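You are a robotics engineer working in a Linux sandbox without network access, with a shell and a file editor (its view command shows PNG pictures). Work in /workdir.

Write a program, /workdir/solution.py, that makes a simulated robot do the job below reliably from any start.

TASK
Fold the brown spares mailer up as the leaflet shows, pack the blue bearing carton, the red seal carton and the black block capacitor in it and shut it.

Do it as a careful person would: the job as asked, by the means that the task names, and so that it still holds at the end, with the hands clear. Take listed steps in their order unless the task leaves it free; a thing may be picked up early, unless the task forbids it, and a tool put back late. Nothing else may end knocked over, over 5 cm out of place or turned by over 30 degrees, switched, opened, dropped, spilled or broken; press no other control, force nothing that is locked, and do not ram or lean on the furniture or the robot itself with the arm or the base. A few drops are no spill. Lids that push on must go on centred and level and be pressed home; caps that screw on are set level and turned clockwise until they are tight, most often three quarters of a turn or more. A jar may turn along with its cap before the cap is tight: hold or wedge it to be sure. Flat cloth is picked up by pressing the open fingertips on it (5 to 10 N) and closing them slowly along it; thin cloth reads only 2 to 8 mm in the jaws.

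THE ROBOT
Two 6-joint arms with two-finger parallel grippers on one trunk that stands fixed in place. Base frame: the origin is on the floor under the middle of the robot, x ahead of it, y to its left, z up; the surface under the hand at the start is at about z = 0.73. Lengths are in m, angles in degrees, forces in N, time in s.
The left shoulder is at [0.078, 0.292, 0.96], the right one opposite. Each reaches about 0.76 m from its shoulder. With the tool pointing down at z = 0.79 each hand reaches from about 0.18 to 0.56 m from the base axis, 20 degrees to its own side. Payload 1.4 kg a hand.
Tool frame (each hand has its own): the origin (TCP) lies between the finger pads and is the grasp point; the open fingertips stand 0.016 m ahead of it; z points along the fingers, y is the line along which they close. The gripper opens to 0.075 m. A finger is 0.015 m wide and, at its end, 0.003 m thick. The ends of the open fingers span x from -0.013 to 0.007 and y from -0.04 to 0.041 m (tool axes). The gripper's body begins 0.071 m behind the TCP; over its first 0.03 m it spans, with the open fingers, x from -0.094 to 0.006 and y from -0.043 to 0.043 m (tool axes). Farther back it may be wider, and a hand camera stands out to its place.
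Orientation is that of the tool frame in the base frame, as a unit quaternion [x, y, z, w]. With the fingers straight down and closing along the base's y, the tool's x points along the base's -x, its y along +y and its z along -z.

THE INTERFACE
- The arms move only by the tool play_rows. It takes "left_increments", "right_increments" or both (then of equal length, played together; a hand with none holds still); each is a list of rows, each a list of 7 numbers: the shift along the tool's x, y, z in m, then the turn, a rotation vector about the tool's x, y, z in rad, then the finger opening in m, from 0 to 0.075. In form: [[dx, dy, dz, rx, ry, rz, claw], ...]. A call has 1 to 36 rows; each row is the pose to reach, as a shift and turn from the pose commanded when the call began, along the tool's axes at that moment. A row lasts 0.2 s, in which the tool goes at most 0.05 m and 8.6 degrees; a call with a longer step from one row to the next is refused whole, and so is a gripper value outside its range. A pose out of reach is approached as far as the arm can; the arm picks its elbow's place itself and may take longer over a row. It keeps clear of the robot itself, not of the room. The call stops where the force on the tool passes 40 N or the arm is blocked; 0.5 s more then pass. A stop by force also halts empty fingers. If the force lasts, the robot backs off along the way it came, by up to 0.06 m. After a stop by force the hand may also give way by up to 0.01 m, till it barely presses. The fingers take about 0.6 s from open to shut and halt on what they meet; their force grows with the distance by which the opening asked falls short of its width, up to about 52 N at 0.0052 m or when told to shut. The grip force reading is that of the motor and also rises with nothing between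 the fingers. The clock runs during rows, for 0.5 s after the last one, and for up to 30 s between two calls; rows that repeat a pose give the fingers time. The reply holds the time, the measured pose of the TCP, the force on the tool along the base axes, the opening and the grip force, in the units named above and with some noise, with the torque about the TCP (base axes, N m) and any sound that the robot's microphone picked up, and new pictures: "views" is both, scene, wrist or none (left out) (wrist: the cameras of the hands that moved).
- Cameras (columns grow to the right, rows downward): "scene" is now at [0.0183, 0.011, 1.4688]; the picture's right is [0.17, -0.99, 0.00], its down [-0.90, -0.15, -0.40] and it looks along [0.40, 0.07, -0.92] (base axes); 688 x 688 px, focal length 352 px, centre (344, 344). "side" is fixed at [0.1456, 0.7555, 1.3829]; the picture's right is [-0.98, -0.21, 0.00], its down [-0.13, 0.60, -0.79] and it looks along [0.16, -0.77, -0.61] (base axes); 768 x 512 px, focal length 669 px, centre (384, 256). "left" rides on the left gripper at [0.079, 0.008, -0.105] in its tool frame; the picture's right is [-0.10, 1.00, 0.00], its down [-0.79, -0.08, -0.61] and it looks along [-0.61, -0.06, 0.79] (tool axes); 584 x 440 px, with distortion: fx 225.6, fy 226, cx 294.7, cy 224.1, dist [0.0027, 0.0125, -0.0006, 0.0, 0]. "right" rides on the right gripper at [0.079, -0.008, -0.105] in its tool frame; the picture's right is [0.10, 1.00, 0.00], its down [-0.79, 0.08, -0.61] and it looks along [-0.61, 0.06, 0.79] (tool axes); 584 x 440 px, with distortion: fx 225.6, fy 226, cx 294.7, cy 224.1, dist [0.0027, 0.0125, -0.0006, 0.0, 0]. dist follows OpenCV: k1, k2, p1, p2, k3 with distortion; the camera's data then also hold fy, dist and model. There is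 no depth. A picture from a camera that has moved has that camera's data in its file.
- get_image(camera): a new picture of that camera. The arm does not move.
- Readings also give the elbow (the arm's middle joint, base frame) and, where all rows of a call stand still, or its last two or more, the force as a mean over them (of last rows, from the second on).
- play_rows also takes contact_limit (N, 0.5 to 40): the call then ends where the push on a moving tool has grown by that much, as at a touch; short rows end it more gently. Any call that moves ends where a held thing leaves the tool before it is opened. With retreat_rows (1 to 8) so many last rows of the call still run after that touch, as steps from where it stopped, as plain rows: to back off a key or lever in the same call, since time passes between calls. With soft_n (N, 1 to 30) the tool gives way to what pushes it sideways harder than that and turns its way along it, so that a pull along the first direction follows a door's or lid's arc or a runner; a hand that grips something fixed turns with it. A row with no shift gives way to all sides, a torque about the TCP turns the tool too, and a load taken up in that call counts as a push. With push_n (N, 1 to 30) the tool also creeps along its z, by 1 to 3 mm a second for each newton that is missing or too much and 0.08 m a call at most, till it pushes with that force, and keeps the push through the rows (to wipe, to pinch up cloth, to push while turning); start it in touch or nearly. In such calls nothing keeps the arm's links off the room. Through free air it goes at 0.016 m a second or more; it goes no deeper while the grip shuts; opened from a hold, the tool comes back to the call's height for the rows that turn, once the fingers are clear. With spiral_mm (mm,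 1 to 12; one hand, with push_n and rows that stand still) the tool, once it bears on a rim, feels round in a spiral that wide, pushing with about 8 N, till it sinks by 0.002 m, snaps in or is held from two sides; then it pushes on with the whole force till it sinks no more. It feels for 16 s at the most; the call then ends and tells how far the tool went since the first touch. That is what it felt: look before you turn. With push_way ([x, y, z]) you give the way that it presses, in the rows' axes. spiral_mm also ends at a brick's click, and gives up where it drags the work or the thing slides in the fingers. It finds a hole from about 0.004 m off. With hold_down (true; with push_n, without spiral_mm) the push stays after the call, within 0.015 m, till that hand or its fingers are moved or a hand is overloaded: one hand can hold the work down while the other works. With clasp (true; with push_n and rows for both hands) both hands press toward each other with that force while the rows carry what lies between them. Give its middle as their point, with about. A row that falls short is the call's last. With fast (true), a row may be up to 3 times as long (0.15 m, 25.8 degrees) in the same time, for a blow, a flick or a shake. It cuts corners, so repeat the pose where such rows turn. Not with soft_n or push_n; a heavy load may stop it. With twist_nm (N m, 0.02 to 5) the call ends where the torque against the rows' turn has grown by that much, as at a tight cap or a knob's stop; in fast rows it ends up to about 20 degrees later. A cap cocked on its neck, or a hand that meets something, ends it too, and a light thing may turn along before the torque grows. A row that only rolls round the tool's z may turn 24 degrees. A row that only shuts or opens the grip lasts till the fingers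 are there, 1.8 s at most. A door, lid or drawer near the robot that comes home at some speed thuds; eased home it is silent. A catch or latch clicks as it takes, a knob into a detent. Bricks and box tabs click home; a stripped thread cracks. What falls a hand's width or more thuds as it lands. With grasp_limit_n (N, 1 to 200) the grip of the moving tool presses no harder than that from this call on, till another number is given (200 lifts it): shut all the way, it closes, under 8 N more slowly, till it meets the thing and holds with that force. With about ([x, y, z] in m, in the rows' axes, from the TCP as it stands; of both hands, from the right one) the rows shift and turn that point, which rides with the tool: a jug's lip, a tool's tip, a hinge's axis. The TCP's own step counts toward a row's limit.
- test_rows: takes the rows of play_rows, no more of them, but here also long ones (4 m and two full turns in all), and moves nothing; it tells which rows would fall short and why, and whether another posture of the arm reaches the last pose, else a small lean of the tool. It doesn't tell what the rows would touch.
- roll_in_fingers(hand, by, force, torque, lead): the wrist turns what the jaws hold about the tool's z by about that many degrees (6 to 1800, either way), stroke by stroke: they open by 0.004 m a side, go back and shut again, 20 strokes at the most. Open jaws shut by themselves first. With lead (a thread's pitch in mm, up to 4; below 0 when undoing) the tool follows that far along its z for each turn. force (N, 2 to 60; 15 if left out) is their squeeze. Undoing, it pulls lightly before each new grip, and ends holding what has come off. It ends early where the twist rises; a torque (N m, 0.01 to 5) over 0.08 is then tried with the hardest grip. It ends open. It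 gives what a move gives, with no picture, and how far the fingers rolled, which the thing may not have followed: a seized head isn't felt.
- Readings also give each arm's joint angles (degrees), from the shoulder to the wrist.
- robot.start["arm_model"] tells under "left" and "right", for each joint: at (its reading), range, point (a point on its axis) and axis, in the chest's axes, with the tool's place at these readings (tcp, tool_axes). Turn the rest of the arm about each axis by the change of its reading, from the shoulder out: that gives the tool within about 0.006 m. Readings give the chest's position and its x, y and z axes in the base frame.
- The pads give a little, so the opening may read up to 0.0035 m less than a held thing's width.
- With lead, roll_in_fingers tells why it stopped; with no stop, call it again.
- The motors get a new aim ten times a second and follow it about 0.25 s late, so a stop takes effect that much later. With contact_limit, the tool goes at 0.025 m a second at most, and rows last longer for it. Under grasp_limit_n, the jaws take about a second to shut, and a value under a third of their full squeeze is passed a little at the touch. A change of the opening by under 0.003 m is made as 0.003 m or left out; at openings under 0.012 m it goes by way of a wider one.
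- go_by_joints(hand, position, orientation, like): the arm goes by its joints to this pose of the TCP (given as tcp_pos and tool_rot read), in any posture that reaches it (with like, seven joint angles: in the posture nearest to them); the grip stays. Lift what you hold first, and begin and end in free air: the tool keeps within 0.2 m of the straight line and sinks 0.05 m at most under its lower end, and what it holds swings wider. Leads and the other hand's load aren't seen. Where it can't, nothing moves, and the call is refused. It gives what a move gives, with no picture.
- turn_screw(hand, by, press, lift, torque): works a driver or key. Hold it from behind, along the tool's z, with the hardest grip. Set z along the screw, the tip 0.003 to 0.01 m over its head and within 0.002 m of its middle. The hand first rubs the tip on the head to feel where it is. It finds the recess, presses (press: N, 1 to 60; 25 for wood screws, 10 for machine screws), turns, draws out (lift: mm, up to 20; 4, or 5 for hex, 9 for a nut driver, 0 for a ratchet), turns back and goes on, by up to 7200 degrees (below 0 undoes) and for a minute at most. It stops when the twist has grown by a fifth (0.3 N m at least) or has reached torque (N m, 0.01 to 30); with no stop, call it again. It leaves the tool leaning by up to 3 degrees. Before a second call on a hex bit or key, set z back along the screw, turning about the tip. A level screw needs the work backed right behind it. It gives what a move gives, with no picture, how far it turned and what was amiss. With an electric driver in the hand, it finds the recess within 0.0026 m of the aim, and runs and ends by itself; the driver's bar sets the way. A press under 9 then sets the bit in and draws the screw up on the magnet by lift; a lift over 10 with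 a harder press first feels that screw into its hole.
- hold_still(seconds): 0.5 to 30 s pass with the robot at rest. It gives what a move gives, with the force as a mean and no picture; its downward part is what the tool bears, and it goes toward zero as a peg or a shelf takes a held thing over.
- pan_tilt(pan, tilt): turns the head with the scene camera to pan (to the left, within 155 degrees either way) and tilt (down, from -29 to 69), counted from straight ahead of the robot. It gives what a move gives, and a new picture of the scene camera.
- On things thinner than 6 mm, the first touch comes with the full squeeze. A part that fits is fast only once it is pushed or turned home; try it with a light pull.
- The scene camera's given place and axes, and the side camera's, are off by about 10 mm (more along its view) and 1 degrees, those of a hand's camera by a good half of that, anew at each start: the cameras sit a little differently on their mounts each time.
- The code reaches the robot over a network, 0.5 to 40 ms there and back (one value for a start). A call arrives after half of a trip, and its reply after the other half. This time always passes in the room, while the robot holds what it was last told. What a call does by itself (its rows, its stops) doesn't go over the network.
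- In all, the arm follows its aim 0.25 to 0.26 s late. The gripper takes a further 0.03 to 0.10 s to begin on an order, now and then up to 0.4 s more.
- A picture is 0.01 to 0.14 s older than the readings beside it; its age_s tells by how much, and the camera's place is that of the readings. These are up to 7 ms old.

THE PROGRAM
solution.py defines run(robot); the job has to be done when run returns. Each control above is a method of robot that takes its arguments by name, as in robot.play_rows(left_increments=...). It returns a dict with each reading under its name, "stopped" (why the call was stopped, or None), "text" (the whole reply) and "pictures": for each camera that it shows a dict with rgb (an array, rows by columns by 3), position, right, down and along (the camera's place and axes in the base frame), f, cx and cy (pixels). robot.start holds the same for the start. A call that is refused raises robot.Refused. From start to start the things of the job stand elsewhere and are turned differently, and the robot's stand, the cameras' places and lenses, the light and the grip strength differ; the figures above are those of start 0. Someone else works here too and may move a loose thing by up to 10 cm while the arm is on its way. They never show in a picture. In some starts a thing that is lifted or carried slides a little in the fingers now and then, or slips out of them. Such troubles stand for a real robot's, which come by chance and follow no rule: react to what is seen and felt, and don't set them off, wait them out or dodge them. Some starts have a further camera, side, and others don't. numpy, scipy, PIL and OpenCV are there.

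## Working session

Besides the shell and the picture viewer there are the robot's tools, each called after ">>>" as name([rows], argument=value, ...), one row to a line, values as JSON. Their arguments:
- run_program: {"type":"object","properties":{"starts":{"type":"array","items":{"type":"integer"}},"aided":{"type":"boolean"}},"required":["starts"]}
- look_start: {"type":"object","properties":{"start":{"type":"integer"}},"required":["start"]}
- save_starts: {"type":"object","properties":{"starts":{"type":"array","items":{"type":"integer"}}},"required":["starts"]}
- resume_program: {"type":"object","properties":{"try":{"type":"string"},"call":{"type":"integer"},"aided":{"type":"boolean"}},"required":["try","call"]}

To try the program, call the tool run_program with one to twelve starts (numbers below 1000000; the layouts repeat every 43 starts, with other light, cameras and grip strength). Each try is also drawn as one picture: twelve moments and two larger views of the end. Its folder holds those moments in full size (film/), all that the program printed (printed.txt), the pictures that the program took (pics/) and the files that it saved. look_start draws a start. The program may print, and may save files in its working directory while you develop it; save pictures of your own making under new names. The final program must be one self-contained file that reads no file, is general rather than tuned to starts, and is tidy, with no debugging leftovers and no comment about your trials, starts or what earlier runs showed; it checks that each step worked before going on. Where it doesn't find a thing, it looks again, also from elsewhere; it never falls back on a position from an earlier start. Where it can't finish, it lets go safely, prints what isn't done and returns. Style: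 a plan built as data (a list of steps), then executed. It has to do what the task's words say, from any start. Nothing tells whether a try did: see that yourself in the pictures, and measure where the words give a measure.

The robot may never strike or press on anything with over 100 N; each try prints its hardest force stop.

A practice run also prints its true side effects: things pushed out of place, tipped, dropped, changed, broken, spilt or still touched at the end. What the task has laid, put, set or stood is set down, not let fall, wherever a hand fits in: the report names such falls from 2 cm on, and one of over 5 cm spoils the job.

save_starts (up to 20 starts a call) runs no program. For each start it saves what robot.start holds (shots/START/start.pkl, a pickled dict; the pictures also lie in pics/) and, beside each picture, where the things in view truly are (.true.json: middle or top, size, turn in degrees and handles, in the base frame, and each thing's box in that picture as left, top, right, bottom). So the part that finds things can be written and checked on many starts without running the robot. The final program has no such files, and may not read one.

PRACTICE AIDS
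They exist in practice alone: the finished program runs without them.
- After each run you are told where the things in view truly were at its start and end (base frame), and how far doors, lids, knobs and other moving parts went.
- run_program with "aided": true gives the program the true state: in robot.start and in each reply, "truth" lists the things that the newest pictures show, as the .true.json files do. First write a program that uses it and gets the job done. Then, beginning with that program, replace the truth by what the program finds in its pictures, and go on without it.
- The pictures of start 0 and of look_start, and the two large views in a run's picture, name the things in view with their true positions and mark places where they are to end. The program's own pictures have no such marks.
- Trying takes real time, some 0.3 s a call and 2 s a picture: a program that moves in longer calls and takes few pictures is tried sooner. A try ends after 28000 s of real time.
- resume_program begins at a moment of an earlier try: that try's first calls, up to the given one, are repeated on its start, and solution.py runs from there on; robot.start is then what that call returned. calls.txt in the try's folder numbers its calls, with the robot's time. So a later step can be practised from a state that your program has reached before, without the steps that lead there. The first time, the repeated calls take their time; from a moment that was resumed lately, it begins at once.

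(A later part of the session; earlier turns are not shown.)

>>> run_program(starts=[298,299,300,301,302,303,304,305,306,307,308,309])

```text
start 298: the program ran to its end; ended at 612 s after 459 calls; force stops 0; side effects: none; picture: runs/145_start298/film.png
truly, at the start (base frame, m): brown spares mailer middle [0.414, -0.054, 0.731], turned -126.0 degrees; blue bearing carton middle [0.482, 0.225, 0.738], turned 73.0 degrees; brown spares mailer inside top [0.417, -0.056, 0.733], turned -126.0 degrees; red seal carton middle [0.465, 0.304, 0.74], turned -37.0 degrees; black block capacitor middle [0.513, -0.388, 0.739], turned -131.0 degrees; brown spares mailer right front ear middle [0.281, -0.096, 0.731], turned to -0.0 degrees (shut 90.0, open 0.0); brown spares mailer right outer wall middle [0.34, -0.155, 0.731], turned to -0.0 degrees (shut 90.0, open 0.0); brown spares mailer right wall top middle [0.319, -0.183, 0.731], turned to -0.0 degrees (shut 90.0, open 0.0); brown spares mailer right inner wall middle [0.299, -0.21, 0.731], turned to -0.0 degrees (shut 90.0, open 0.0); brown spares mailer left front ear middle [0.414, 0.085, 0.731], turned to -0.0 degrees (shut 90.0, open 0.0); brown spares mailer front wall middle [0.347, -0.005, 0.731], turned to 0.0 degrees (shut 90.0, open 0.0); brown spares mailer right back ear middle [0.413, -0.193, 0.731], turned to 0.0 degrees (shut 90.0, open 0.0); brown spares mailer back wall middle [0.481, -0.103, 0.731], turned to -0.0 degrees (shut 90.0, open 0.0); brown spares mailer left outer wall middle [0.488, 0.047, 0.731], turned to -0.0 degrees (shut 90.0, open 0.0); brown spares mailer left wall top middle [0.508, 0.075, 0.731], turned to -0.0 degrees (shut 90.0, open 0.0); brown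 spares mailer right lid wing middle [0.484, -0.236, 0.731], turned to 0.0 degrees (shut 90.0, open 0.0)
truly, at the end (base frame, m): brown spares mailer middle [0.376, 0.007, 0.731], turned -86.0 degrees; blue bearing carton middle [0.374, 0.051, 0.741], turned 93.0 degrees; brown spares mailer inside top [0.38, 0.007, 0.733], turned -86.0 degrees; red seal carton middle [0.378, 0.007, 0.743], turned 2.0 degrees; black block capacitor middle [0.379, -0.042, 0.742], turned -177.0 degrees; brown spares mailer right wall top middle [0.382, -0.083, 0.795], turned to 79.5 degrees (shut 90.0, open 0.0); brown spares mailer left wall top middle [0.37, 0.097, 0.795], turned to 79.7 degrees (shut 90.0, open 0.0); brown spares mailer left front ear middle [0.34, 0.095, 0.762], turned to 89.5 degrees (shut 90.0, open 0.0); brown spares mailer right outer wall middle [0.382, -0.086, 0.763], turned to 89.7 degrees (shut 90.0, open 0.0); brown spares mailer left outer wall middle [0.369, 0.1, 0.763], turned to 89.6 degrees (shut 90.0, open 0.0); brown spares mailer right inner wall middle [0.382, -0.079, 0.765], turned to 99.8 degrees (shut 90.0, open 0.0); brown spares mailer left inner wall middle [0.37, 0.093, 0.765], turned to 99.6 degrees (shut 90.0, open 0.0); brown spares mailer right lid wing middle [0.382, -0.069, 0.77], turned to 103.2 degrees (shut 90.0, open 0.0); brown spares mailer left lid wing middle [0.372, 0.086, 0.769], turned to 98.6 degrees (shut 90.0, open 0.0); brown spares mailer left back ear middle [0.398, 0.099, 0.761], turned to 89.5 degrees (shut 90.0, open 0.0); brown spares mailer right back ear middle [0.41, -0.081, 0.761], turned to 89.5 degrees (shut 90.0, open 0.0)
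truly, parts that move: brown spares mailer right front ear turns from 90 (shut) to 0 (open) degrees: -0 at the start, -0 to 172 on the way, 89.5 at the end; brown spares mailer right outer wall turns from 90 (shut) to 0 (open) degrees: -0 at the start, -0.1 to 90.4 on the way, 89.7 at the end; brown spares mailer right wall top turns from 90 (shut) to 0 (open) degrees: -0 at the start, -0.1 to 98.9 on the way, 79.5 at the end; brown spares mailer right inner wall turns from 90 (shut) to 0 (open) degrees: -0 at the start, -0 to 111.1 on the way, 99.8 at the end; brown spares mailer left front ear turns from 90 (shut) to 0 (open) degrees: -0 at the start, -0 to 172 on the way, 89.5 at the end; brown spares mailer front wall turns from 90 (shut) to 0 (open) degrees: 0 at the start, -27.9 to 89.5 on the way, 89.2 at the end; brown spares mailer right back ear turns from 90 (shut) to 0 (open) degrees: 0 at the start, 0 to 170.1 on the way, 89.5 at the end; brown spares mailer back wall turns from 90 (shut) to 0 (open) degrees: -0 at the start, -0 to 138.8 on the way, 91.2 at the end
The mailer is folded, packed and shut.

start 299: the program ran to its end; ended at 671 s after 499 calls; force stops 0; side effects: none; picture: runs/145_start299/film.png
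truly, at the start (base frame, m): brown spares mailer middle [0.421, 0.096, 0.731], turned -121.0 degrees; blue bearing carton middle [0.578, 0.328, 0.738], turned 56.0 degrees; brown spares mailer inside top [0.425, 0.094, 0.733], turned -121.0 degrees; red seal carton middle [0.392, 0.373, 0.74], turned -19.0 degrees; black block capacitor middle [0.493, -0.184, 0.739], turned 49.0 degrees; brown spares mailer right inner wall middle [0.323, -0.071, 0.731], turned to -0.0 degrees (shut 90.0, open 0.0); brown spares mailer right wall top middle [0.34, -0.041, 0.731], turned to -0.0 degrees (shut 90.0, open 0.0); brown spares mailer right front ear middle [0.294, 0.041, 0.731], turned to -0.0 degrees (shut 90.0, open 0.0); brown spares mailer right outer wall middle [0.358, -0.011, 0.731], turned to -0.0 degrees (shut 90.0, open 0.0); brown spares mailer left front ear middle [0.408, 0.235, 0.731], turned to -0.0 degrees (shut 90.0, open 0.0); brown spares mailer front wall middle [0.35, 0.138, 0.731], turned to 0.0 degrees (shut 90.0, open 0.0); brown spares mailer right back ear middle [0.434, -0.042, 0.731], turned to 0.0 degrees (shut 90.0, open 0.0); brown spares mailer left outer wall middle [0.485, 0.204, 0.731], turned to -0.0 degrees (shut 90.0, open 0.0); brown spares mailer left wall top middle [0.502, 0.234, 0.731], turned to -0.0 degrees (shut 90.0, open 0.0); brown spares mailer left inner wall middle [0.52, 0.263, 0.731], turned to -0.0 degrees (shut 90.0, open 0.0); brown spares mailer back wall middle [0.493, 0.054, 0.731], turned to -0.0 degrees (shut 90.0, open 0.0)
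truly, at the end (base frame, m): brown spares mailer middle [0.377, -0.006, 0.731], turned -88.0 degrees; blue bearing carton middle [0.381, 0.038, 0.741], turned 92.0 degrees; brown spares mailer inside top [0.381, -0.005, 0.733], turned -88.0 degrees; red seal carton middle [0.376, -0.01, 0.743], turned -1.0 degrees; black block capacitor middle [0.366, -0.05, 0.749], turned 3.0 degrees; brown spares mailer right wall top middle [0.38, -0.096, 0.795], turned to 80.9 degrees (shut 90.0, open 0.0); brown spares mailer left wall top middle [0.374, 0.085, 0.795], turned to 80.1 degrees (shut 90.0, open 0.0); brown spares mailer right front ear middle [0.35, -0.096, 0.762], turned to 89.5 degrees (shut 90.0, open 0.0); brown spares mailer left front ear middle [0.345, 0.084, 0.762], turned to 89.5 degrees (shut 90.0, open 0.0); brown spares mailer right outer wall middle [0.38, -0.099, 0.763], turned to 89.6 degrees (shut 90.0, open 0.0); brown spares mailer left outer wall middle [0.374, 0.088, 0.763], turned to 89.6 degrees (shut 90.0, open 0.0); brown spares mailer right inner wall middle [0.379, -0.092, 0.765], turned to 98.3 degrees (shut 90.0, open 0.0); brown spares mailer left inner wall middle [0.374, 0.081, 0.765], turned to 99.2 degrees (shut 90.0, open 0.0); brown spares mailer right lid wing middle [0.38, -0.082, 0.77], turned to 103.2 degrees (shut 90.0, open 0.0); brown spares mailer left lid wing middle [0.376, 0.073, 0.77], turned to 98.6 degrees (shut 90.0, open 0.0); brown spares mailer right back ear middle [0.408, -0.095, 0.761], turned to 89.5 degrees (shut 90.0, open 0.0)
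truly, parts that move: brown spares mailer right inner wall turns from 90 (shut) to 0 (open) degrees: -0 at the start, -0 to 111.1 on the way, 98.3 at the end; brown spares mailer right wall top turns from 90 (shut) to 0 (open) degrees: -0 at the start, -0.1 to 98.1 on the way, 80.9 at the end; brown spares mailer right front ear turns from 90 (shut) to 0 (open) degrees: -0 at the start, -0 to 172 on the way, 89.5 at the end; brown spares mailer right outer wall turns from 90 (shut) to 0 (open) degrees: -0 at the start, -0 to 90.4 on the way, 89.6 at the end; brown spares mailer left front ear turns from 90 (shut) to 0 (open) degrees: -0 at the start, -0 to 172 on the way, 89.5 at the end; brown spares mailer front wall turns from 90 (shut) to 0 (open) degrees: 0 at the start, -27.8 to 91.1 on the way, 89.2 at the end; brown spares mailer right back ear turns from 90 (shut) to 0 (open) degrees: 0 at the start, 0 to 169.8 on the way, 89.5 at the end; brown spares mailer left outer wall turns from 90 (shut) to 0 (open) degrees: -0 at the start, -5.1 to 90.4 on the way, 89.6 at the end
raise the front wall: the front wall's edge slipped from the fingers
pack the black block capacitor: the black block capacitor slipped out
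The mailer is folded, packed and shut.

start 300: the program ran to its end; ended at 634 s after 484 calls; force stops 1, the hardest at 40 N; side effects: none; picture: runs/145_start300/film.png
truly, at the start (base frame, m): brown spares mailer middle [0.444, -0.011, 0.731], turned -133.0 degrees; blue bearing carton middle [0.447, 0.301, 0.738], turned -174.0 degrees; brown spares mailer inside top [0.447, -0.014, 0.733], turned -133.0 degrees; red seal carton middle [0.557, 0.287, 0.74], turned -11.0 degrees; black block capacitor middle [0.503, -0.345, 0.739], turned 94.0 degrees; large former block middle [0.42, 0.49, 0.736], turned -8.0 degrees; small former block middle [0.43, 0.59, 0.736], turned 8.0 degrees; brown spares mailer right wall top middle [0.334, -0.127, 0.731], turned to -0.0 degrees (shut 90.0, open 0.0); brown spares mailer right outer wall middle [0.358, -0.102, 0.731], turned to -0.0 degrees (shut 90.0, open 0.0); brown spares mailer right inner wall middle [0.311, -0.152, 0.731], turned to -0.0 degrees (shut 90.0, open 0.0); brown spares mailer right front ear middle [0.307, -0.037, 0.731], turned to -0.0 degrees (shut 90.0, open 0.0); brown spares mailer right back ear middle [0.426, -0.149, 0.731], turned to 0.0 degrees (shut 90.0, open 0.0); brown spares mailer front wall middle [0.384, 0.046, 0.731], turned to 0.0 degrees (shut 90.0, open 0.0); brown spares mailer back wall middle [0.504, -0.068, 0.731], turned to -0.0 degrees (shut 90.0, open 0.0); steel clamp collar middle [0.545, 0.505, 0.735], turned -90.0 degrees; brown spares mailer right lid wing middle [0.491, -0.2, 0.731], turned to 0.0 degrees (shut 90.0, open 0.0)
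truly, at the end (base frame, m): brown spares mailer middle [0.377, -0.014, 0.731], turned -92.0 degrees; blue bearing carton middle [0.377, 0.031, 0.741], turned 178.0 degrees; brown spares mailer inside top [0.381, -0.014, 0.733], turned -92.0 degrees; red seal carton middle [0.381, -0.014, 0.743], turned -9.0 degrees; black block capacitor middle [0.375, -0.06, 0.742], turned 176.0 degrees; brown spares mailer right wall top middle [0.374, -0.104, 0.795], turned to 79.8 degrees (shut 90.0, open 0.0); brown spares mailer left wall top middle [0.379, 0.076, 0.795], turned to 80.3 degrees (shut 90.0, open 0.0); brown spares mailer right front ear middle [0.345, -0.103, 0.762], turned to 89.5 degrees (shut 90.0, open 0.0); brown spares mailer left front ear middle [0.35, 0.077, 0.762], turned to 89.5 degrees (shut 90.0, open 0.0); brown spares mailer right outer wall middle [0.374, -0.107, 0.763], turned to 89.6 degrees (shut 90.0, open 0.0); brown spares mailer right inner wall middle [0.374, -0.1, 0.765], turned to 99.4 degrees (shut 90.0, open 0.0); brown spares mailer left outer wall middle [0.379, 0.08, 0.763], turned to 89.6 degrees (shut 90.0, open 0.0); brown spares mailer left inner wall middle [0.379, 0.072, 0.765], turned to 99.0 degrees (shut 90.0, open 0.0); brown spares mailer right lid wing middle [0.376, -0.091, 0.77], turned to 103.2 degrees (shut 90.0, open 0.0); brown spares mailer left lid wing middle [0.38, 0.065, 0.769], turned to 98.6 degrees (shut 90.0, open 0.0); brown spares mailer left back ear middle [0.408, 0.075, 0.761], turned to 89.5 degrees (shut 90.0, open 0.0)
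truly, parts that move: brown spares mailer right wall top turns from 90 (shut) to 0 (open) degrees: -0 at the start, -0.1 to 98.2 on the way, 79.8 at the end; brown spares mailer right outer wall turns from 90 (shut) to 0 (open) degrees: -0 at the start, -0 to 90.4 on the way, 89.6 at the end; brown spares mailer right inner wall turns from 90 (shut) to 0 (open) degrees: -0 at the start, -0 to 111.9 on the way, 99.4 at the end; brown spares mailer right front ear turns from 90 (shut) to 0 (open) degrees: -0 at the start, -0 to 172 on the way, 89.5 at the end; brown spares mailer right back ear turns from 90 (shut) to 0 (open) degrees: 0 at the start, 0 to 168.9 on the way, 89.4 at the end; brown spares mailer front wall turns from 90 (shut) to 0 (open) degrees: 0 at the start, -28.6 to 95.5 on the way, 89.2 at the end; brown spares mailer back wall turns from 90 (shut) to 0 (open) degrees: -0 at the start, -0 to 139.2 on the way, 91.2 at the end; brown spares mailer right lid wing turns from 90 (shut) to 0 (open) degrees: 0 at the start, 0 to 172 on the way, 103.2 at the end
move the blue bearing carton aside: the hand missed the blue bearing carton
raise the front wall: the front wall's edge slipped from the fingers
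The mailer is folded, packed and shut.

start 301: the program ran to its end; ended at 650 s after 488 calls; force stops 0; side effects: none; picture: runs/145_start301/film.png
truly, at the start (base frame, m): brown spares mailer middle [0.31, 0.027, 0.731], turned -28.0 degrees; blue bearing carton middle [0.213, 0.225, 0.738], turned -56.0 degrees; brown spares mailer inside top [0.312, 0.031, 0.733], turned -28.0 degrees; red seal carton middle [0.424, 0.333, 0.74], turned 143.0 degrees; black block capacitor middle [0.219, -0.125, 0.739], turned -113.0 degrees; brown spares mailer front wall middle [0.271, -0.045, 0.731], turned to 0.0 degrees (shut 90.0, open 0.0); brown spares mailer left front ear middle [0.173, 0.009, 0.731], turned to -0.0 degrees (shut 90.0, open 0.0); brown spares mailer left outer wall middle [0.2, 0.087, 0.731], turned to -0.0 degrees (shut 90.0, open 0.0); brown spares mailer right front ear middle [0.37, -0.098, 0.731], turned to -0.0 degrees (shut 90.0, open 0.0); brown spares mailer back wall middle [0.35, 0.1, 0.731], turned to -0.0 degrees (shut 90.0, open 0.0); brown spares mailer left wall top middle [0.17, 0.104, 0.731], turned to -0.0 degrees (shut 90.0, open 0.0); brown spares mailer right outer wall middle [0.42, -0.032, 0.731], turned to -0.0 degrees (shut 90.0, open 0.0); brown spares mailer left back ear middle [0.25, 0.153, 0.731], turned to 0.0 degrees (shut 90.0, open 0.0); brown spares mailer left inner wall middle [0.14, 0.12, 0.731], turned to -0.0 degrees (shut 90.0, open 0.0); brown spares mailer right wall top middle [0.451, -0.049, 0.731], turned to -0.0 degrees (shut 90.0, open 0.0); brown spares mailer right back ear middle [0.448, 0.045, 0.731], turned to 0.0 degrees (shut 90.0, open 0.0)
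truly, at the end (base frame, m): brown spares mailer middle [0.37, -0.004, 0.731], turned -89.0 degrees; blue bearing carton middle [0.366, 0.041, 0.741], turned 0.0 degrees; red seal carton middle [0.37, -0.003, 0.743], turned 175.0 degrees; black block capacitor middle [0.367, -0.049, 0.742], turned -178.0 degrees; brown spares mailer right wall top middle [0.371, -0.094, 0.795], turned to 80.2 degrees (shut 90.0, open 0.0); brown spares mailer left wall top middle [0.369, 0.086, 0.795], turned to 79.7 degrees (shut 90.0, open 0.0); brown spares mailer left front ear middle [0.34, 0.086, 0.762], turned to 89.5 degrees (shut 90.0, open 0.0); brown spares mailer right outer wall middle [0.371, -0.098, 0.763], turned to 89.6 degrees (shut 90.0, open 0.0); brown spares mailer left outer wall middle [0.369, 0.089, 0.763], turned to 89.6 degrees (shut 90.0, open 0.0); brown spares mailer right inner wall middle [0.371, -0.091, 0.765], turned to 99.0 degrees (shut 90.0, open 0.0); brown spares mailer left inner wall middle [0.369, 0.082, 0.765], turned to 99.5 degrees (shut 90.0, open 0.0); brown spares mailer right lid wing middle [0.373, -0.081, 0.77], turned to 103.2 degrees (shut 90.0, open 0.0); brown spares mailer left lid wing middle [0.371, 0.074, 0.769], turned to 98.6 degrees (shut 90.0, open 0.0); brown spares mailer right back ear middle [0.4, -0.094, 0.761], turned to 89.5 degrees (shut 90.0, open 0.0); brown spares mailer left back ear middle [0.398, 0.086, 0.761], turned to 89.5 degrees (shut 90.0, open 0.0); brown spares mailer lid middle [0.371, -0.004, 0.792], turned to 91.4 degrees (shut 90.0, open 0.0)
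truly, parts that move: brown spares mailer front wall turns from 90 (shut) to 0 (open) degrees: 0 at the start, -26.4 to 91.1 on the way, 89.2 at the end; brown spares mailer left front ear turns from 90 (shut) to 0 (open) degrees: -0 at the start, -0 to 172 on the way, 89.5 at the end; brown spares mailer left outer wall turns from 90 (shut) to 0 (open) degrees: -0 at the start, -4.2 to 90.4 on the way, 89.6 at the end; brown spares mailer right front ear turns from 90 (shut) to 0 (open) degrees: -0 at the start, -0 to 172 on the way, 89.5 at the end; brown spares mailer back wall turns from 90 (shut) to 0 (open) degrees: -0 at the start, -0 to 138.5 on the way, 91.2 at the end; brown spares mailer left wall top turns from 90 (shut) to 0 (open) degrees: -0 at the start, -0.1 to 98.1 on the way, 79.7 at the end; brown spares mailer right outer wall turns from 90 (shut) to 0 (open) degrees: -0 at the start, -0 to 90.4 on the way, 89.6 at the end; brown spares mailer left back ear turns from 90 (shut) to 0 (open) degrees: 0 at the start, -0.1 to 170.7 on the way, 89.5 at the end
The mailer is folded, packed and shut.

start 302: the program ran to its end; ended at 630 s after 469 calls; force stops 1, the hardest at 40 N; side effects: none; picture: runs/145_start302/film.png
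truly, at the start (base frame, m): brown spares mailer middle [0.464, -0.034, 0.731], turned -136.0 degrees; blue bearing carton middle [0.558, 0.194, 0.738], turned -126.0 degrees; brown spares mailer inside top [0.467, -0.037, 0.733], turned -136.0 degrees; red seal carton middle [0.648, 0.232, 0.74], turned -124.0 degrees; black block capacitor middle [0.427, -0.297, 0.739], turned -13.0 degrees; small former block middle [0.43, 0.54, 0.736], turned 8.0 degrees; brown spares mailer right inner wall middle [0.324, -0.168, 0.731], turned to -0.0 degrees (shut 90.0, open 0.0); large former block middle [0.42, 0.44, 0.736], turned -8.0 degrees; brown spares mailer right wall top middle [0.349, -0.145, 0.731], turned to -0.0 degrees (shut 90.0, open 0.0); brown spares mailer right outer wall middle [0.374, -0.121, 0.731], turned to -0.0 degrees (shut 90.0, open 0.0); brown spares mailer right front ear middle [0.327, -0.053, 0.731], turned to -0.0 degrees (shut 90.0, open 0.0); brown spares mailer right back ear middle [0.439, -0.171, 0.731], turned to 0.0 degrees (shut 90.0, open 0.0); steel clamp collar middle [0.545, 0.455, 0.735], turned -90.0 degrees; brown spares mailer front wall middle [0.407, 0.025, 0.731], turned to 0.0 degrees (shut 90.0, open 0.0); brown spares mailer right lid wing middle [0.502, -0.226, 0.731], turned to 0.0 degrees (shut 90.0, open 0.0); medium former block middle [0.58, 0.545, 0.736], turned 0.0 degrees
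truly, at the end (base frame, m): brown spares mailer middle [0.382, -0.005, 0.731], turned -88.0 degrees; blue bearing carton middle [0.379, 0.037, 0.741], turned -88.0 degrees; brown spares mailer inside top [0.386, -0.005, 0.733], turned -88.0 degrees; red seal carton middle [0.383, -0.007, 0.743], turned -92.0 degrees; black block capacitor middle [0.381, -0.055, 0.742], turned 2.0 degrees; brown spares mailer right wall top middle [0.385, -0.095, 0.795], turned to 81.1 degrees (shut 90.0, open 0.0); brown spares mailer left wall top middle [0.379, 0.085, 0.795], turned to 79.4 degrees (shut 90.0, open 0.0); brown spares mailer right front ear middle [0.356, -0.096, 0.762], turned to 89.5 degrees (shut 90.0, open 0.0); brown spares mailer left front ear middle [0.35, 0.084, 0.762], turned to 89.5 degrees (shut 90.0, open 0.0); brown spares mailer right outer wall middle [0.385, -0.098, 0.763], turned to 89.6 degrees (shut 90.0, open 0.0); brown spares mailer left outer wall middle [0.379, 0.089, 0.763], turned to 89.7 degrees (shut 90.0, open 0.0); brown spares mailer right inner wall middle [0.385, -0.091, 0.765], turned to 98.1 degrees (shut 90.0, open 0.0); brown spares mailer left inner wall middle [0.379, 0.082, 0.765], turned to 99.9 degrees (shut 90.0, open 0.0); brown spares mailer right lid wing middle [0.386, -0.081, 0.77], turned to 103.2 degrees (shut 90.0, open 0.0); brown spares mailer left lid wing middle [0.381, 0.074, 0.77], turned to 99.1 degrees (shut 90.0, open 0.0); brown spares mailer left back ear middle [0.407, 0.086, 0.761], turned to 89.5 degrees (shut 90.0, open 0.0)
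truly, parts that move: brown spares mailer right inner wall turns from 90 (shut) to 0 (open) degrees: -0 at the start, -0 to 108.5 on the way, 98.1 at the end; brown spares mailer right wall top turns from 90 (shut) to 0 (open) degrees: -0 at the start, -0.1 to 98.2 on the way, 81.1 at the end; brown spares mailer right outer wall turns from 90 (shut) to 0 (open) degrees: -0 at the start, -0 to 90.4 on the way, 89.6 at the end; brown spares mailer right front ear turns from 90 (shut) to 0 (open) degrees: -0 at the start, -0 to 171.9 on the way, 89.5 at the end; brown spares mailer right back ear turns from 90 (shut) to 0 (open) degrees: 0 at the start, 0 to 171.5 on the way, 89.4 at the end; brown spares mailer front wall turns from 90 (shut) to 0 (open) degrees: 0 at the start, -26.8 to 90.1 on the way, 89.2 at the end; brown spares mailer right lid wing turns from 90 (shut) to 0 (open) degrees: 0 at the start, 0 to 172 on the way, 103.2 at the end; brown spares mailer left front ear turns from 90 (shut) to 0 (open) degrees: -0 at the start, -0 to 172 on the way, 89.5 at the end
The mailer is folded, packed and shut.

start 303: the program ran to its end; ended at 604 s after 454 calls; force stops 1, the hardest at 40 N; side effects: none; picture: runs/145_start303/film.png
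truly, at the start (base frame, m): brown spares mailer middle [0.403, 0.047, 0.731], turned 176.0 degrees; blue bearing carton middle [0.493, 0.26, 0.738], turned -147.0 degrees; brown spares mailer inside top [0.402, 0.043, 0.733], turned 176.0 degrees; red seal carton middle [0.365, 0.289, 0.74], turned -107.0 degrees; black block capacitor middle [0.39, -0.307, 0.739], turned 144.0 degrees; brown spares mailer right back ear middle [0.284, -0.026, 0.731], turned to 0.0 degrees (shut 90.0, open 0.0); brown spares mailer right lid wing middle [0.286, -0.109, 0.731], turned to 0.0 degrees (shut 90.0, open 0.0); brown spares mailer back wall middle [0.397, -0.035, 0.731], turned to -0.0 degrees (shut 90.0, open 0.0); brown spares mailer lid middle [0.391, -0.117, 0.731], turned to -0.0 degrees (shut 90.0, open 0.0); brown spares mailer front wall middle [0.409, 0.13, 0.731], turned to 0.0 degrees (shut 90.0, open 0.0); brown spares mailer right front ear middle [0.296, 0.137, 0.731], turned to -0.0 degrees (shut 90.0, open 0.0); brown spares mailer right outer wall middle [0.278, 0.057, 0.731], turned to -0.0 degrees (shut 90.0, open 0.0); brown spares mailer right wall top middle [0.243, 0.059, 0.731], turned to -0.0 degrees (shut 90.0, open 0.0); brown spares mailer tuck flap middle [0.385, -0.194, 0.731], turned to -0.0 degrees (shut 90.0, open 0.0); brown spares mailer right inner wall middle [0.209, 0.062, 0.731], turned to -0.0 degrees (shut 90.0, open 0.0); brown spares mailer left lid wing middle [0.495, -0.124, 0.731], turned to 0.0 degrees (shut 90.0, open 0.0)
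truly, at the end (base frame, m): brown spares mailer middle [0.362, -0.014, 0.731], turned -88.0 degrees; blue bearing carton middle [0.355, 0.03, 0.741], turned -180.0 degrees; red seal carton middle [0.359, -0.014, 0.743], turned -91.0 degrees; black block capacitor middle [0.362, -0.062, 0.742], turned -180.0 degrees; brown spares mailer right wall top middle [0.365, -0.104, 0.795], turned to 79.9 degrees (shut 90.0, open 0.0); brown spares mailer left wall top middle [0.358, 0.076, 0.795], turned to 79.3 degrees (shut 90.0, open 0.0); brown spares mailer right front ear middle [0.335, -0.105, 0.762], turned to 89.5 degrees (shut 90.0, open 0.0); brown spares mailer left front ear middle [0.329, 0.075, 0.762], turned to 89.5 degrees (shut 90.0, open 0.0); brown spares mailer right outer wall middle [0.365, -0.107, 0.763], turned to 89.6 degrees (shut 90.0, open 0.0); brown spares mailer right inner wall middle [0.365, -0.1, 0.765], turned to 99.3 degrees (shut 90.0, open 0.0); brown spares mailer left outer wall middle [0.358, 0.08, 0.763], turned to 89.7 degrees (shut 90.0, open 0.0); brown spares mailer right lid wing middle [0.366, -0.09, 0.77], turned to 103.2 degrees (shut 90.0, open 0.0); brown spares mailer left inner wall middle [0.359, 0.073, 0.765], turned to 99.9 degrees (shut 90.0, open 0.0); brown spares mailer left lid wing middle [0.36, 0.065, 0.769], turned to 98.8 degrees (shut 90.0, open 0.0); brown spares mailer right back ear middle [0.393, -0.103, 0.761], turned to 89.5 degrees (shut 90.0, open 0.0); brown spares mailer left back ear middle [0.387, 0.077, 0.761], turned to 89.5 degrees (shut 90.0, open 0.0)
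truly, parts that move: brown spares mailer right back ear turns from 90 (shut) to 0 (open) degrees: 0 at the start, 0 to 168.9 on the way, 89.5 at the end; brown spares mailer right lid wing turns from 90 (shut) to 0 (open) degrees: 0 at the start, -22.6 to 172 on the way, 103.2 at the end; brown spares mailer back wall turns from 90 (shut) to 0 (open) degrees: -0 at the start, -0 to 138.7 on the way, 91.2 at the end; brown spares mailer lid turns from 90 (shut) to 0 (open) degrees: -0 at the start, -7.9 to 91.4 on the way, 91.4 at the end; brown spares mailer front wall turns from 90 (shut) to 0 (open) degrees: 0 at the start, -26.7 to 91 on the way, 89.2 at the end; brown spares mailer right front ear turns from 90 (shut) to 0 (open) degrees: -0 at the start, -0 to 172 on the way, 89.5 at the end; brown spares mailer right outer wall turns from 90 (shut) to 0 (open) degrees: -0 at the start, -0 to 90.4 on the way, 89.6 at the end; brown spares mailer right wall top turns from 90 (shut) to 0 (open) degrees: -0 at the start, -0.1 to 98.1 on the way, 79.9 at the end
The mailer is folded, packed and shut.

start 304: the program ran to its end; ended at 631 s after 475 calls; force stops 0; side effects: none; picture: runs/145_start304/film.png
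truly, at the start (base frame, m): brown spares mailer middle [0.405, -0.095, 0.731], turned -55.0 degrees; blue bearing carton middle [0.616, 0.19, 0.738], turned 74.0 degrees; brown spares mailer inside top [0.408, -0.093, 0.733], turned -55.0 degrees; red seal carton middle [0.418, 0.234, 0.74], turned 129.0 degrees; black block capacitor middle [0.382, -0.359, 0.739], turned -150.0 degrees; brown spares mailer left inner wall middle [0.294, 0.064, 0.731], turned to -0.0 degrees (shut 90.0, open 0.0); brown spares mailer left wall top middle [0.314, 0.036, 0.731], turned to -0.0 degrees (shut 90.0, open 0.0); brown spares mailer front wall middle [0.337, -0.142, 0.731], turned to 0.0 degrees (shut 90.0, open 0.0); brown spares mailer right front ear middle [0.402, -0.234, 0.731], turned to -0.0 degrees (shut 90.0, open 0.0); brown spares mailer left outer wall middle [0.333, 0.008, 0.731], turned to -0.0 degrees (shut 90.0, open 0.0); brown spares mailer left back ear middle [0.408, 0.044, 0.731], turned to 0.0 degrees (shut 90.0, open 0.0); brown spares mailer right outer wall middle [0.476, -0.198, 0.731], turned to -0.0 degrees (shut 90.0, open 0.0); brown spares mailer left front ear middle [0.274, -0.049, 0.731], turned to -0.0 degrees (shut 90.0, open 0.0); brown spares mailer right wall top middle [0.496, -0.226, 0.731], turned to -0.0 degrees (shut 90.0, open 0.0); brown spares mailer left lid wing middle [0.48, 0.085, 0.731], turned to 0.0 degrees (shut 90.0, open 0.0); brown spares mailer right inner wall middle [0.516, -0.254, 0.731], turned to -0.0 degrees (shut 90.0, open 0.0)
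truly, at the end (base frame, m): brown spares mailer middle [0.367, -0.002, 0.731], turned -90.0 degrees; blue bearing carton middle [0.363, 0.041, 0.741], turned 89.0 degrees; brown spares mailer inside top [0.371, -0.002, 0.733], turned -90.0 degrees; black block capacitor middle [0.368, -0.05, 0.742], turned 180.0 degrees; brown spares mailer right wall top middle [0.367, -0.093, 0.795], turned to 82.7 degrees (shut 90.0, open 0.0); brown spares mailer left wall top middle [0.367, 0.088, 0.795], turned to 79.7 degrees (shut 90.0, open 0.0); brown spares mailer left front ear middle [0.338, 0.088, 0.762], turned to 89.5 degrees (shut 90.0, open 0.0); brown spares mailer right outer wall middle [0.367, -0.096, 0.763], turned to 89.6 degrees (shut 90.0, open 0.0); brown spares mailer right inner wall middle [0.367, -0.089, 0.765], turned to 96.6 degrees (shut 90.0, open 0.0); brown spares mailer left outer wall middle [0.367, 0.091, 0.763], turned to 89.6 degrees (shut 90.0, open 0.0); brown spares mailer right lid wing middle [0.368, -0.079, 0.77], turned to 103.2 degrees (shut 90.0, open 0.0); brown spares mailer left inner wall middle [0.367, 0.084, 0.765], turned to 99.5 degrees (shut 90.0, open 0.0); brown spares mailer left lid wing middle [0.369, 0.076, 0.77], turned to 98.7 degrees (shut 90.0, open 0.0); brown spares mailer right back ear middle [0.395, -0.093, 0.761], turned to 89.5 degrees (shut 90.0, open 0.0); large former block middle [0.37, 0.44, 0.736], turned -8.0 degrees; brown spares mailer left back ear middle [0.396, 0.088, 0.761], turned to 89.5 degrees (shut 90.0, open 0.0)
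truly, parts that move: brown spares mailer left inner wall turns from 90 (shut) to 0 (open) degrees: -0 at the start, -0 to 110.6 on the way, 99.5 at the end; brown spares mailer left wall top turns from 90 (shut) to 0 (open) degrees: -0 at the start, -0.1 to 98.1 on the way, 79.7 at the end; brown spares mailer front wall turns from 90 (shut) to 0 (open) degrees: 0 at the start, -26.2 to 90.8 on the way, 89.2 at the end; brown spares mailer right front ear turns from 90 (shut) to 0 (open) degrees: -0 at the start, -0 to 172 on the way, 89.4 at the end; brown spares mailer left outer wall turns from 90 (shut) to 0 (open) degrees: -0 at the start, -4.2 to 90.4 on the way, 89.6 at the end; brown spares mailer left back ear turns from 90 (shut) to 0 (open) degrees: 0 at the start, -0.1 to 170.9 on the way, 89.5 at the end; brown spares mailer right outer wall turns from 90 (shut) to 0 (open) degrees: -0 at the start, -0 to 90.4 on the way, 89.6 at the end; brown spares mailer left front ear turns from 90 (shut) to 0 (open) degrees: -0 at the start, -0 to 172 on the way, 89.5 at the end
The mailer is folded, packed and shut.

start 305: the program ran to its end; ended at 658 s after 494 calls; force stops 0; side effects: none; picture: runs/145_start305/film.png
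truly, at the start (base frame, m): brown spares mailer middle [0.472, 0.034, 0.731], turned 43.0 degrees; blue bearing carton middle [0.61, 0.291, 0.738], turned 53.0 degrees; brown spares mailer inside top [0.469, 0.037, 0.733], turned 43.0 degrees; red seal carton middle [0.694, 0.228, 0.74], turned 86.0 degrees; black block capacitor middle [0.423, -0.204, 0.739], turned 60.0 degrees; brown spares mailer left inner wall middle [0.329, -0.097, 0.731], turned to -0.0 degrees (shut 90.0, open 0.0); brown spares mailer left wall top middle [0.354, -0.074, 0.731], turned to -0.0 degrees (shut 90.0, open 0.0); brown spares mailer left back ear middle [0.334, 0.018, 0.731], turned to 0.0 degrees (shut 90.0, open 0.0); brown spares mailer left outer wall middle [0.38, -0.05, 0.731], turned to -0.0 degrees (shut 90.0, open 0.0); brown spares mailer tuck flap middle [0.308, 0.213, 0.731], turned to -0.0 degrees (shut 90.0, open 0.0); brown spares mailer lid middle [0.361, 0.155, 0.731], turned to -0.0 degrees (shut 90.0, open 0.0); brown spares mailer left lid wing middle [0.284, 0.084, 0.731], turned to -0.0 degrees (shut 90.0, open 0.0); brown spares mailer left front ear middle [0.444, -0.102, 0.731], turned to -0.0 degrees (shut 90.0, open 0.0); brown spares mailer back wall middle [0.416, 0.095, 0.731], turned to -0.0 degrees (shut 90.0, open 0.0); brown spares mailer right lid wing middle [0.438, 0.226, 0.731], turned to 0.0 degrees (shut 90.0, open 0.0); brown spares mailer right back ear middle [0.5, 0.17, 0.731], turned to 0.0 degrees (shut 90.0, open 0.0)
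truly, at the end (base frame, m): brown spares mailer middle [0.38, 0.007, 0.731], turned -87.0 degrees; blue bearing carton middle [0.375, 0.051, 0.741], turned 93.0 degrees; brown spares mailer inside top [0.384, 0.007, 0.733], turned -87.0 degrees; red seal carton middle [0.377, 0.006, 0.743], turned 89.0 degrees; black block capacitor middle [0.383, -0.042, 0.742], turned 3.0 degrees; brown spares mailer left wall top middle [0.374, 0.097, 0.795], turned to 80.0 degrees (shut 90.0, open 0.0); brown spares mailer right wall top middle [0.385, -0.083, 0.795], turned to 80.0 degrees (shut 90.0, open 0.0); brown spares mailer right front ear middle [0.356, -0.085, 0.762], turned to 89.5 degrees (shut 90.0, open 0.0); brown spares mailer left front ear middle [0.345, 0.095, 0.762], turned to 89.5 degrees (shut 90.0, open 0.0); brown spares mailer left outer wall middle [0.374, 0.1, 0.763], turned to 89.6 degrees (shut 90.0, open 0.0); brown spares mailer right outer wall middle [0.385, -0.087, 0.763], turned to 89.6 degrees (shut 90.0, open 0.0); brown spares mailer left inner wall middle [0.375, 0.093, 0.765], turned to 99.2 degrees (shut 90.0, open 0.0); brown spares mailer right inner wall middle [0.385, -0.08, 0.765], turned to 99.3 degrees (shut 90.0, open 0.0); brown spares mailer left lid wing middle [0.377, 0.084, 0.77], turned to 101.6 degrees (shut 90.0, open 0.0); brown spares mailer right lid wing middle [0.386, -0.07, 0.77], turned to 103.2 degrees (shut 90.0, open 0.0); brown spares mailer left back ear middle [0.403, 0.098, 0.761], turned to 89.5 degrees (shut 90.0, open 0.0)
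truly, parts that move: brown spares mailer left inner wall turns from 90 (shut) to 0 (open) degrees: -0 at the start, -0 to 110.5 on the way, 99.2 at the end; brown spares mailer left wall top turns from 90 (shut) to 0 (open) degrees: -0 at the start, -0.1 to 98.2 on the way, 80 at the end; brown spares mailer left back ear turns from 90 (shut) to 0 (open) degrees: 0 at the start, -0.2 to 167.8 on the way, 89.5 at the end; brown spares mailer left outer wall turns from 90 (shut) to 0 (open) degrees: -0 at the start, -5 to 90.4 on the way, 89.6 at the end; brown spares mailer tuck flap turns from 90 (shut) to 0 (open) degrees: -0 at the start, -0 to 157.9 on the way, 88.1 at the end; brown spares mailer lid turns from 90 (shut) to 0 (open) degrees: -0 at the start, -0.8 to 91.5 on the way, 91.5 at the end; brown spares mailer left lid wing turns from 90 (shut) to 0 (open) degrees: -0 at the start, -1.2 to 172 on the way, 101.6 at the end; brown spares mailer left front ear turns from 90 (shut) to 0 (open) degrees: -0 at the start, -0 to 172 on the way, 89.5 at the end
The mailer is folded, packed and shut.

start 306: the program ran to its end; ended at 676 s after 505 calls; force stops 0; side effects: none; picture: runs/145_start306/film.png
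truly, at the start (base frame, m): brown spares mailer middle [0.219, 0.015, 0.731], turned -90.0 degrees; blue bearing carton middle [0.466, 0.137, 0.738], turned -54.0 degrees; brown spares mailer inside top [0.223, 0.015, 0.733], turned -90.0 degrees; red seal carton middle [0.366, 0.256, 0.74], turned 113.0 degrees; black block capacitor middle [0.304, -0.255, 0.739], turned 109.0 degrees; brown spares mailer right back ear middle [0.301, -0.097, 0.731], turned to 0.0 degrees (shut 90.0, open 0.0); brown spares mailer right lid wing middle [0.384, -0.09, 0.731], turned to 0.0 degrees (shut 90.0, open 0.0); brown spares mailer right outer wall middle [0.22, -0.11, 0.731], turned to -0.0 degrees (shut 90.0, open 0.0); brown spares mailer right wall top middle [0.22, -0.145, 0.731], turned to -0.0 degrees (shut 90.0, open 0.0); brown spares mailer right inner wall middle [0.22, -0.179, 0.731], turned to -0.0 degrees (shut 90.0, open 0.0); brown spares mailer left back ear middle [0.301, 0.128, 0.731], turned to 0.0 degrees (shut 90.0, open 0.0); brown spares mailer back wall middle [0.303, 0.015, 0.731], turned to -0.0 degrees (shut 90.0, open 0.0); brown spares mailer left lid wing middle [0.384, 0.12, 0.731], turned to 0.0 degrees (shut 90.0, open 0.0); brown spares mailer lid middle [0.384, 0.015, 0.731], turned to -0.0 degrees (shut 90.0, open 0.0); brown spares mailer left outer wall middle [0.219, 0.14, 0.731], turned to -0.0 degrees (shut 90.0, open 0.0); brown spares mailer left wall top middle [0.219, 0.175, 0.731], turned to -0.0 degrees (shut 90.0, open 0.0)
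truly, at the end (base frame, m): brown spares mailer middle [0.382, -0.023, 0.731], turned -91.0 degrees; blue bearing carton middle [0.38, 0.02, 0.741], turned -93.0 degrees; brown spares mailer inside top [0.386, -0.023, 0.733], turned -91.0 degrees; red seal carton middle [0.382, -0.023, 0.743], turned 84.0 degrees; black block capacitor middle [0.378, -0.069, 0.742], turned 178.0 degrees; brown spares mailer right wall top middle [0.38, -0.113, 0.795], turned to 79.9 degrees (shut 90.0, open 0.0); brown spares mailer left wall top middle [0.383, 0.067, 0.795], turned to 80.1 degrees (shut 90.0, open 0.0); brown spares mailer right front ear middle [0.351, -0.113, 0.762], turned to 89.5 degrees (shut 90.0, open 0.0); brown spares mailer left front ear middle [0.354, 0.067, 0.762], turned to 89.5 degrees (shut 90.0, open 0.0); brown spares mailer right outer wall middle [0.38, -0.117, 0.763], turned to 89.6 degrees (shut 90.0, open 0.0); brown spares mailer right inner wall middle [0.38, -0.11, 0.765], turned to 99.3 degrees (shut 90.0, open 0.0); brown spares mailer left outer wall middle [0.383, 0.07, 0.763], turned to 89.6 degrees (shut 90.0, open 0.0); brown spares mailer right lid wing middle [0.382, -0.1, 0.77], turned to 103.2 degrees (shut 90.0, open 0.0); brown spares mailer left inner wall middle [0.383, 0.063, 0.765], turned to 99.1 degrees (shut 90.0, open 0.0); brown spares mailer left lid wing middle [0.384, 0.055, 0.769], turned to 98.9 degrees (shut 90.0, open 0.0); brown spares mailer left back ear middle [0.412, 0.066, 0.761], turned to 89.5 degrees (shut 90.0, open 0.0)
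truly, parts that move: brown spares mailer right back ear turns from 90 (shut) to 0 (open) degrees: 0 at the start, 0 to 168.9 on the way, 89.5 at the end; brown spares mailer right lid wing turns from 90 (shut) to 0 (open) degrees: 0 at the start, 0 to 172 on the way, 103.2 at the end; brown spares mailer right outer wall turns from 90 (shut) to 0 (open) degrees: -0 at the start, -0 to 90.4 on the way, 89.6 at the end; brown spares mailer right wall top turns from 90 (shut) to 0 (open) degrees: -0 at the start, -0 to 98.1 on the way, 79.9 at the end; brown spares mailer right inner wall turns from 90 (shut) to 0 (open) degrees: -0 at the start, -0 to 112.1 on the way, 99.3 at the end; brown spares mailer left back ear turns from 90 (shut) to 0 (open) degrees: 0 at the start, -0.6 to 171.9 on the way, 89.5 at the end; brown spares mailer back wall turns from 90 (shut) to 0 (open) degrees: -0 at the start, -0 to 139 on the way, 91.2 at the end; brown spares mailer left lid wing turns from 90 (shut) to 0 (open) degrees: 0 at the start, -1.1 to 172 on the way, 98.9 at the end
move the blue bearing carton aside: the blue bearing carton slipped out
pack the black block capacitor: the black block capacitor slipped out
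The mailer is folded, packed and shut.

start 307: the program ran to its end; ended at 616 s after 461 calls; force stops 1, the hardest at 40 N; side effects: none; picture: runs/145_start307/film.png
truly, at the start (base frame, m): brown spares mailer middle [0.312, -0.058, 0.731], turned -74.0 degrees; blue bearing carton middle [0.412, 0.263, 0.738], turned -47.0 degrees; brown spares mailer inside top [0.316, -0.057, 0.733], turned -74.0 degrees; red seal carton middle [0.45, 0.169, 0.74], turned 80.0 degrees; black block capacitor middle [0.291, -0.366, 0.739], turned -10.0 degrees; brown spares mailer right outer wall middle [0.347, -0.178, 0.731], turned to -0.0 degrees (shut 90.0, open 0.0); brown spares mailer left inner wall middle [0.258, 0.128, 0.731], turned to -0.0 degrees (shut 90.0, open 0.0); brown spares mailer left wall top middle [0.267, 0.095, 0.731], turned to -0.0 degrees (shut 90.0, open 0.0); brown spares mailer right front ear middle [0.265, -0.189, 0.731], turned to -0.0 degrees (shut 90.0, open 0.0); brown spares mailer left outer wall middle [0.277, 0.062, 0.731], turned to -0.0 degrees (shut 90.0, open 0.0); brown spares mailer left back ear middle [0.359, 0.073, 0.731], turned to 0.0 degrees (shut 90.0, open 0.0); brown spares mailer front wall middle [0.233, -0.081, 0.731], turned to 0.0 degrees (shut 90.0, open 0.0); brown spares mailer right wall top middle [0.357, -0.211, 0.731], turned to -0.0 degrees (shut 90.0, open 0.0); brown spares mailer right back ear middle [0.422, -0.143, 0.731], turned to 0.0 degrees (shut 90.0, open 0.0); brown spares mailer back wall middle [0.392, -0.035, 0.731], turned to -0.0 degrees (shut 90.0, open 0.0); brown spares mailer right inner wall middle [0.367, -0.244, 0.731], turned to -0.0 degrees (shut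 90.0, open 0.0)
truly, at the end (base frame, m): brown spares mailer middle [0.381, -0.003, 0.731], turned -86.0 degrees; brown spares mailer inside top [0.385, -0.002, 0.733], turned -86.0 degrees; black block capacitor middle [0.377, -0.047, 0.742], turned 1.0 degrees; brown spares mailer right wall top middle [0.388, -0.093, 0.795], turned to 80.9 degrees (shut 90.0, open 0.0); brown spares mailer left wall top middle [0.375, 0.087, 0.795], turned to 80.4 degrees (shut 90.0, open 0.0); brown spares mailer right front ear middle [0.358, -0.095, 0.762], turned to 89.5 degrees (shut 90.0, open 0.0); brown spares mailer right outer wall middle [0.388, -0.096, 0.763], turned to 89.6 degrees (shut 90.0, open 0.0); brown spares mailer left front ear middle [0.346, 0.085, 0.762], turned to 89.5 degrees (shut 90.0, open 0.0); brown spares mailer right inner wall middle [0.387, -0.089, 0.765], turned to 98.3 degrees (shut 90.0, open 0.0); brown spares mailer left outer wall middle [0.375, 0.091, 0.763], turned to 89.6 degrees (shut 90.0, open 0.0); brown spares mailer right lid wing middle [0.388, -0.079, 0.77], turned to 103.3 degrees (shut 90.0, open 0.0); brown spares mailer left inner wall middle [0.375, 0.084, 0.765], turned to 98.9 degrees (shut 90.0, open 0.0); brown spares mailer left lid wing middle [0.377, 0.076, 0.769], turned to 98.6 degrees (shut 90.0, open 0.0); brown spares mailer left back ear middle [0.403, 0.089, 0.761], turned to 89.5 degrees (shut 90.0, open 0.0); large former block middle [0.27, 0.49, 0.736], turned -8.0 degrees; brown spares mailer front wall middle [0.329, -0.006, 0.763], turned to 89.2 degrees (shut 90.0, open 0.0)
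truly, parts that move: brown spares mailer right outer wall turns from 90 (shut) to 0 (open) degrees: -0 at the start, -0 to 90.4 on the way, 89.6 at the end; brown spares mailer left inner wall turns from 90 (shut) to 0 (open) degrees: -0 at the start, -0 to 111.6 on the way, 98.9 at the end; brown spares mailer left wall top turns from 90 (shut) to 0 (open) degrees: -0 at the start, -0.1 to 98.1 on the way, 80.4 at the end; brown spares mailer right front ear turns from 90 (shut) to 0 (open) degrees: -0 at the start, -0 to 172 on the way, 89.5 at the end; brown spares mailer left outer wall turns from 90 (shut) to 0 (open) degrees: -0 at the start, -5 to 90.4 on the way, 89.6 at the end; brown spares mailer left back ear turns from 90 (shut) to 0 (open) degrees: 0 at the start, 0 to 169.2 on the way, 89.5 at the end; brown spares mailer front wall turns from 90 (shut) to 0 (open) degrees: 0 at the start, -27 to 90.9 on the way, 89.2 at the end; brown spares mailer right wall top turns from 90 (shut) to 0 (open) degrees: -0 at the start, -0.1 to 99 on the way, 80.9 at the end
move the blue bearing carton aside: the blue bearing carton slipped out
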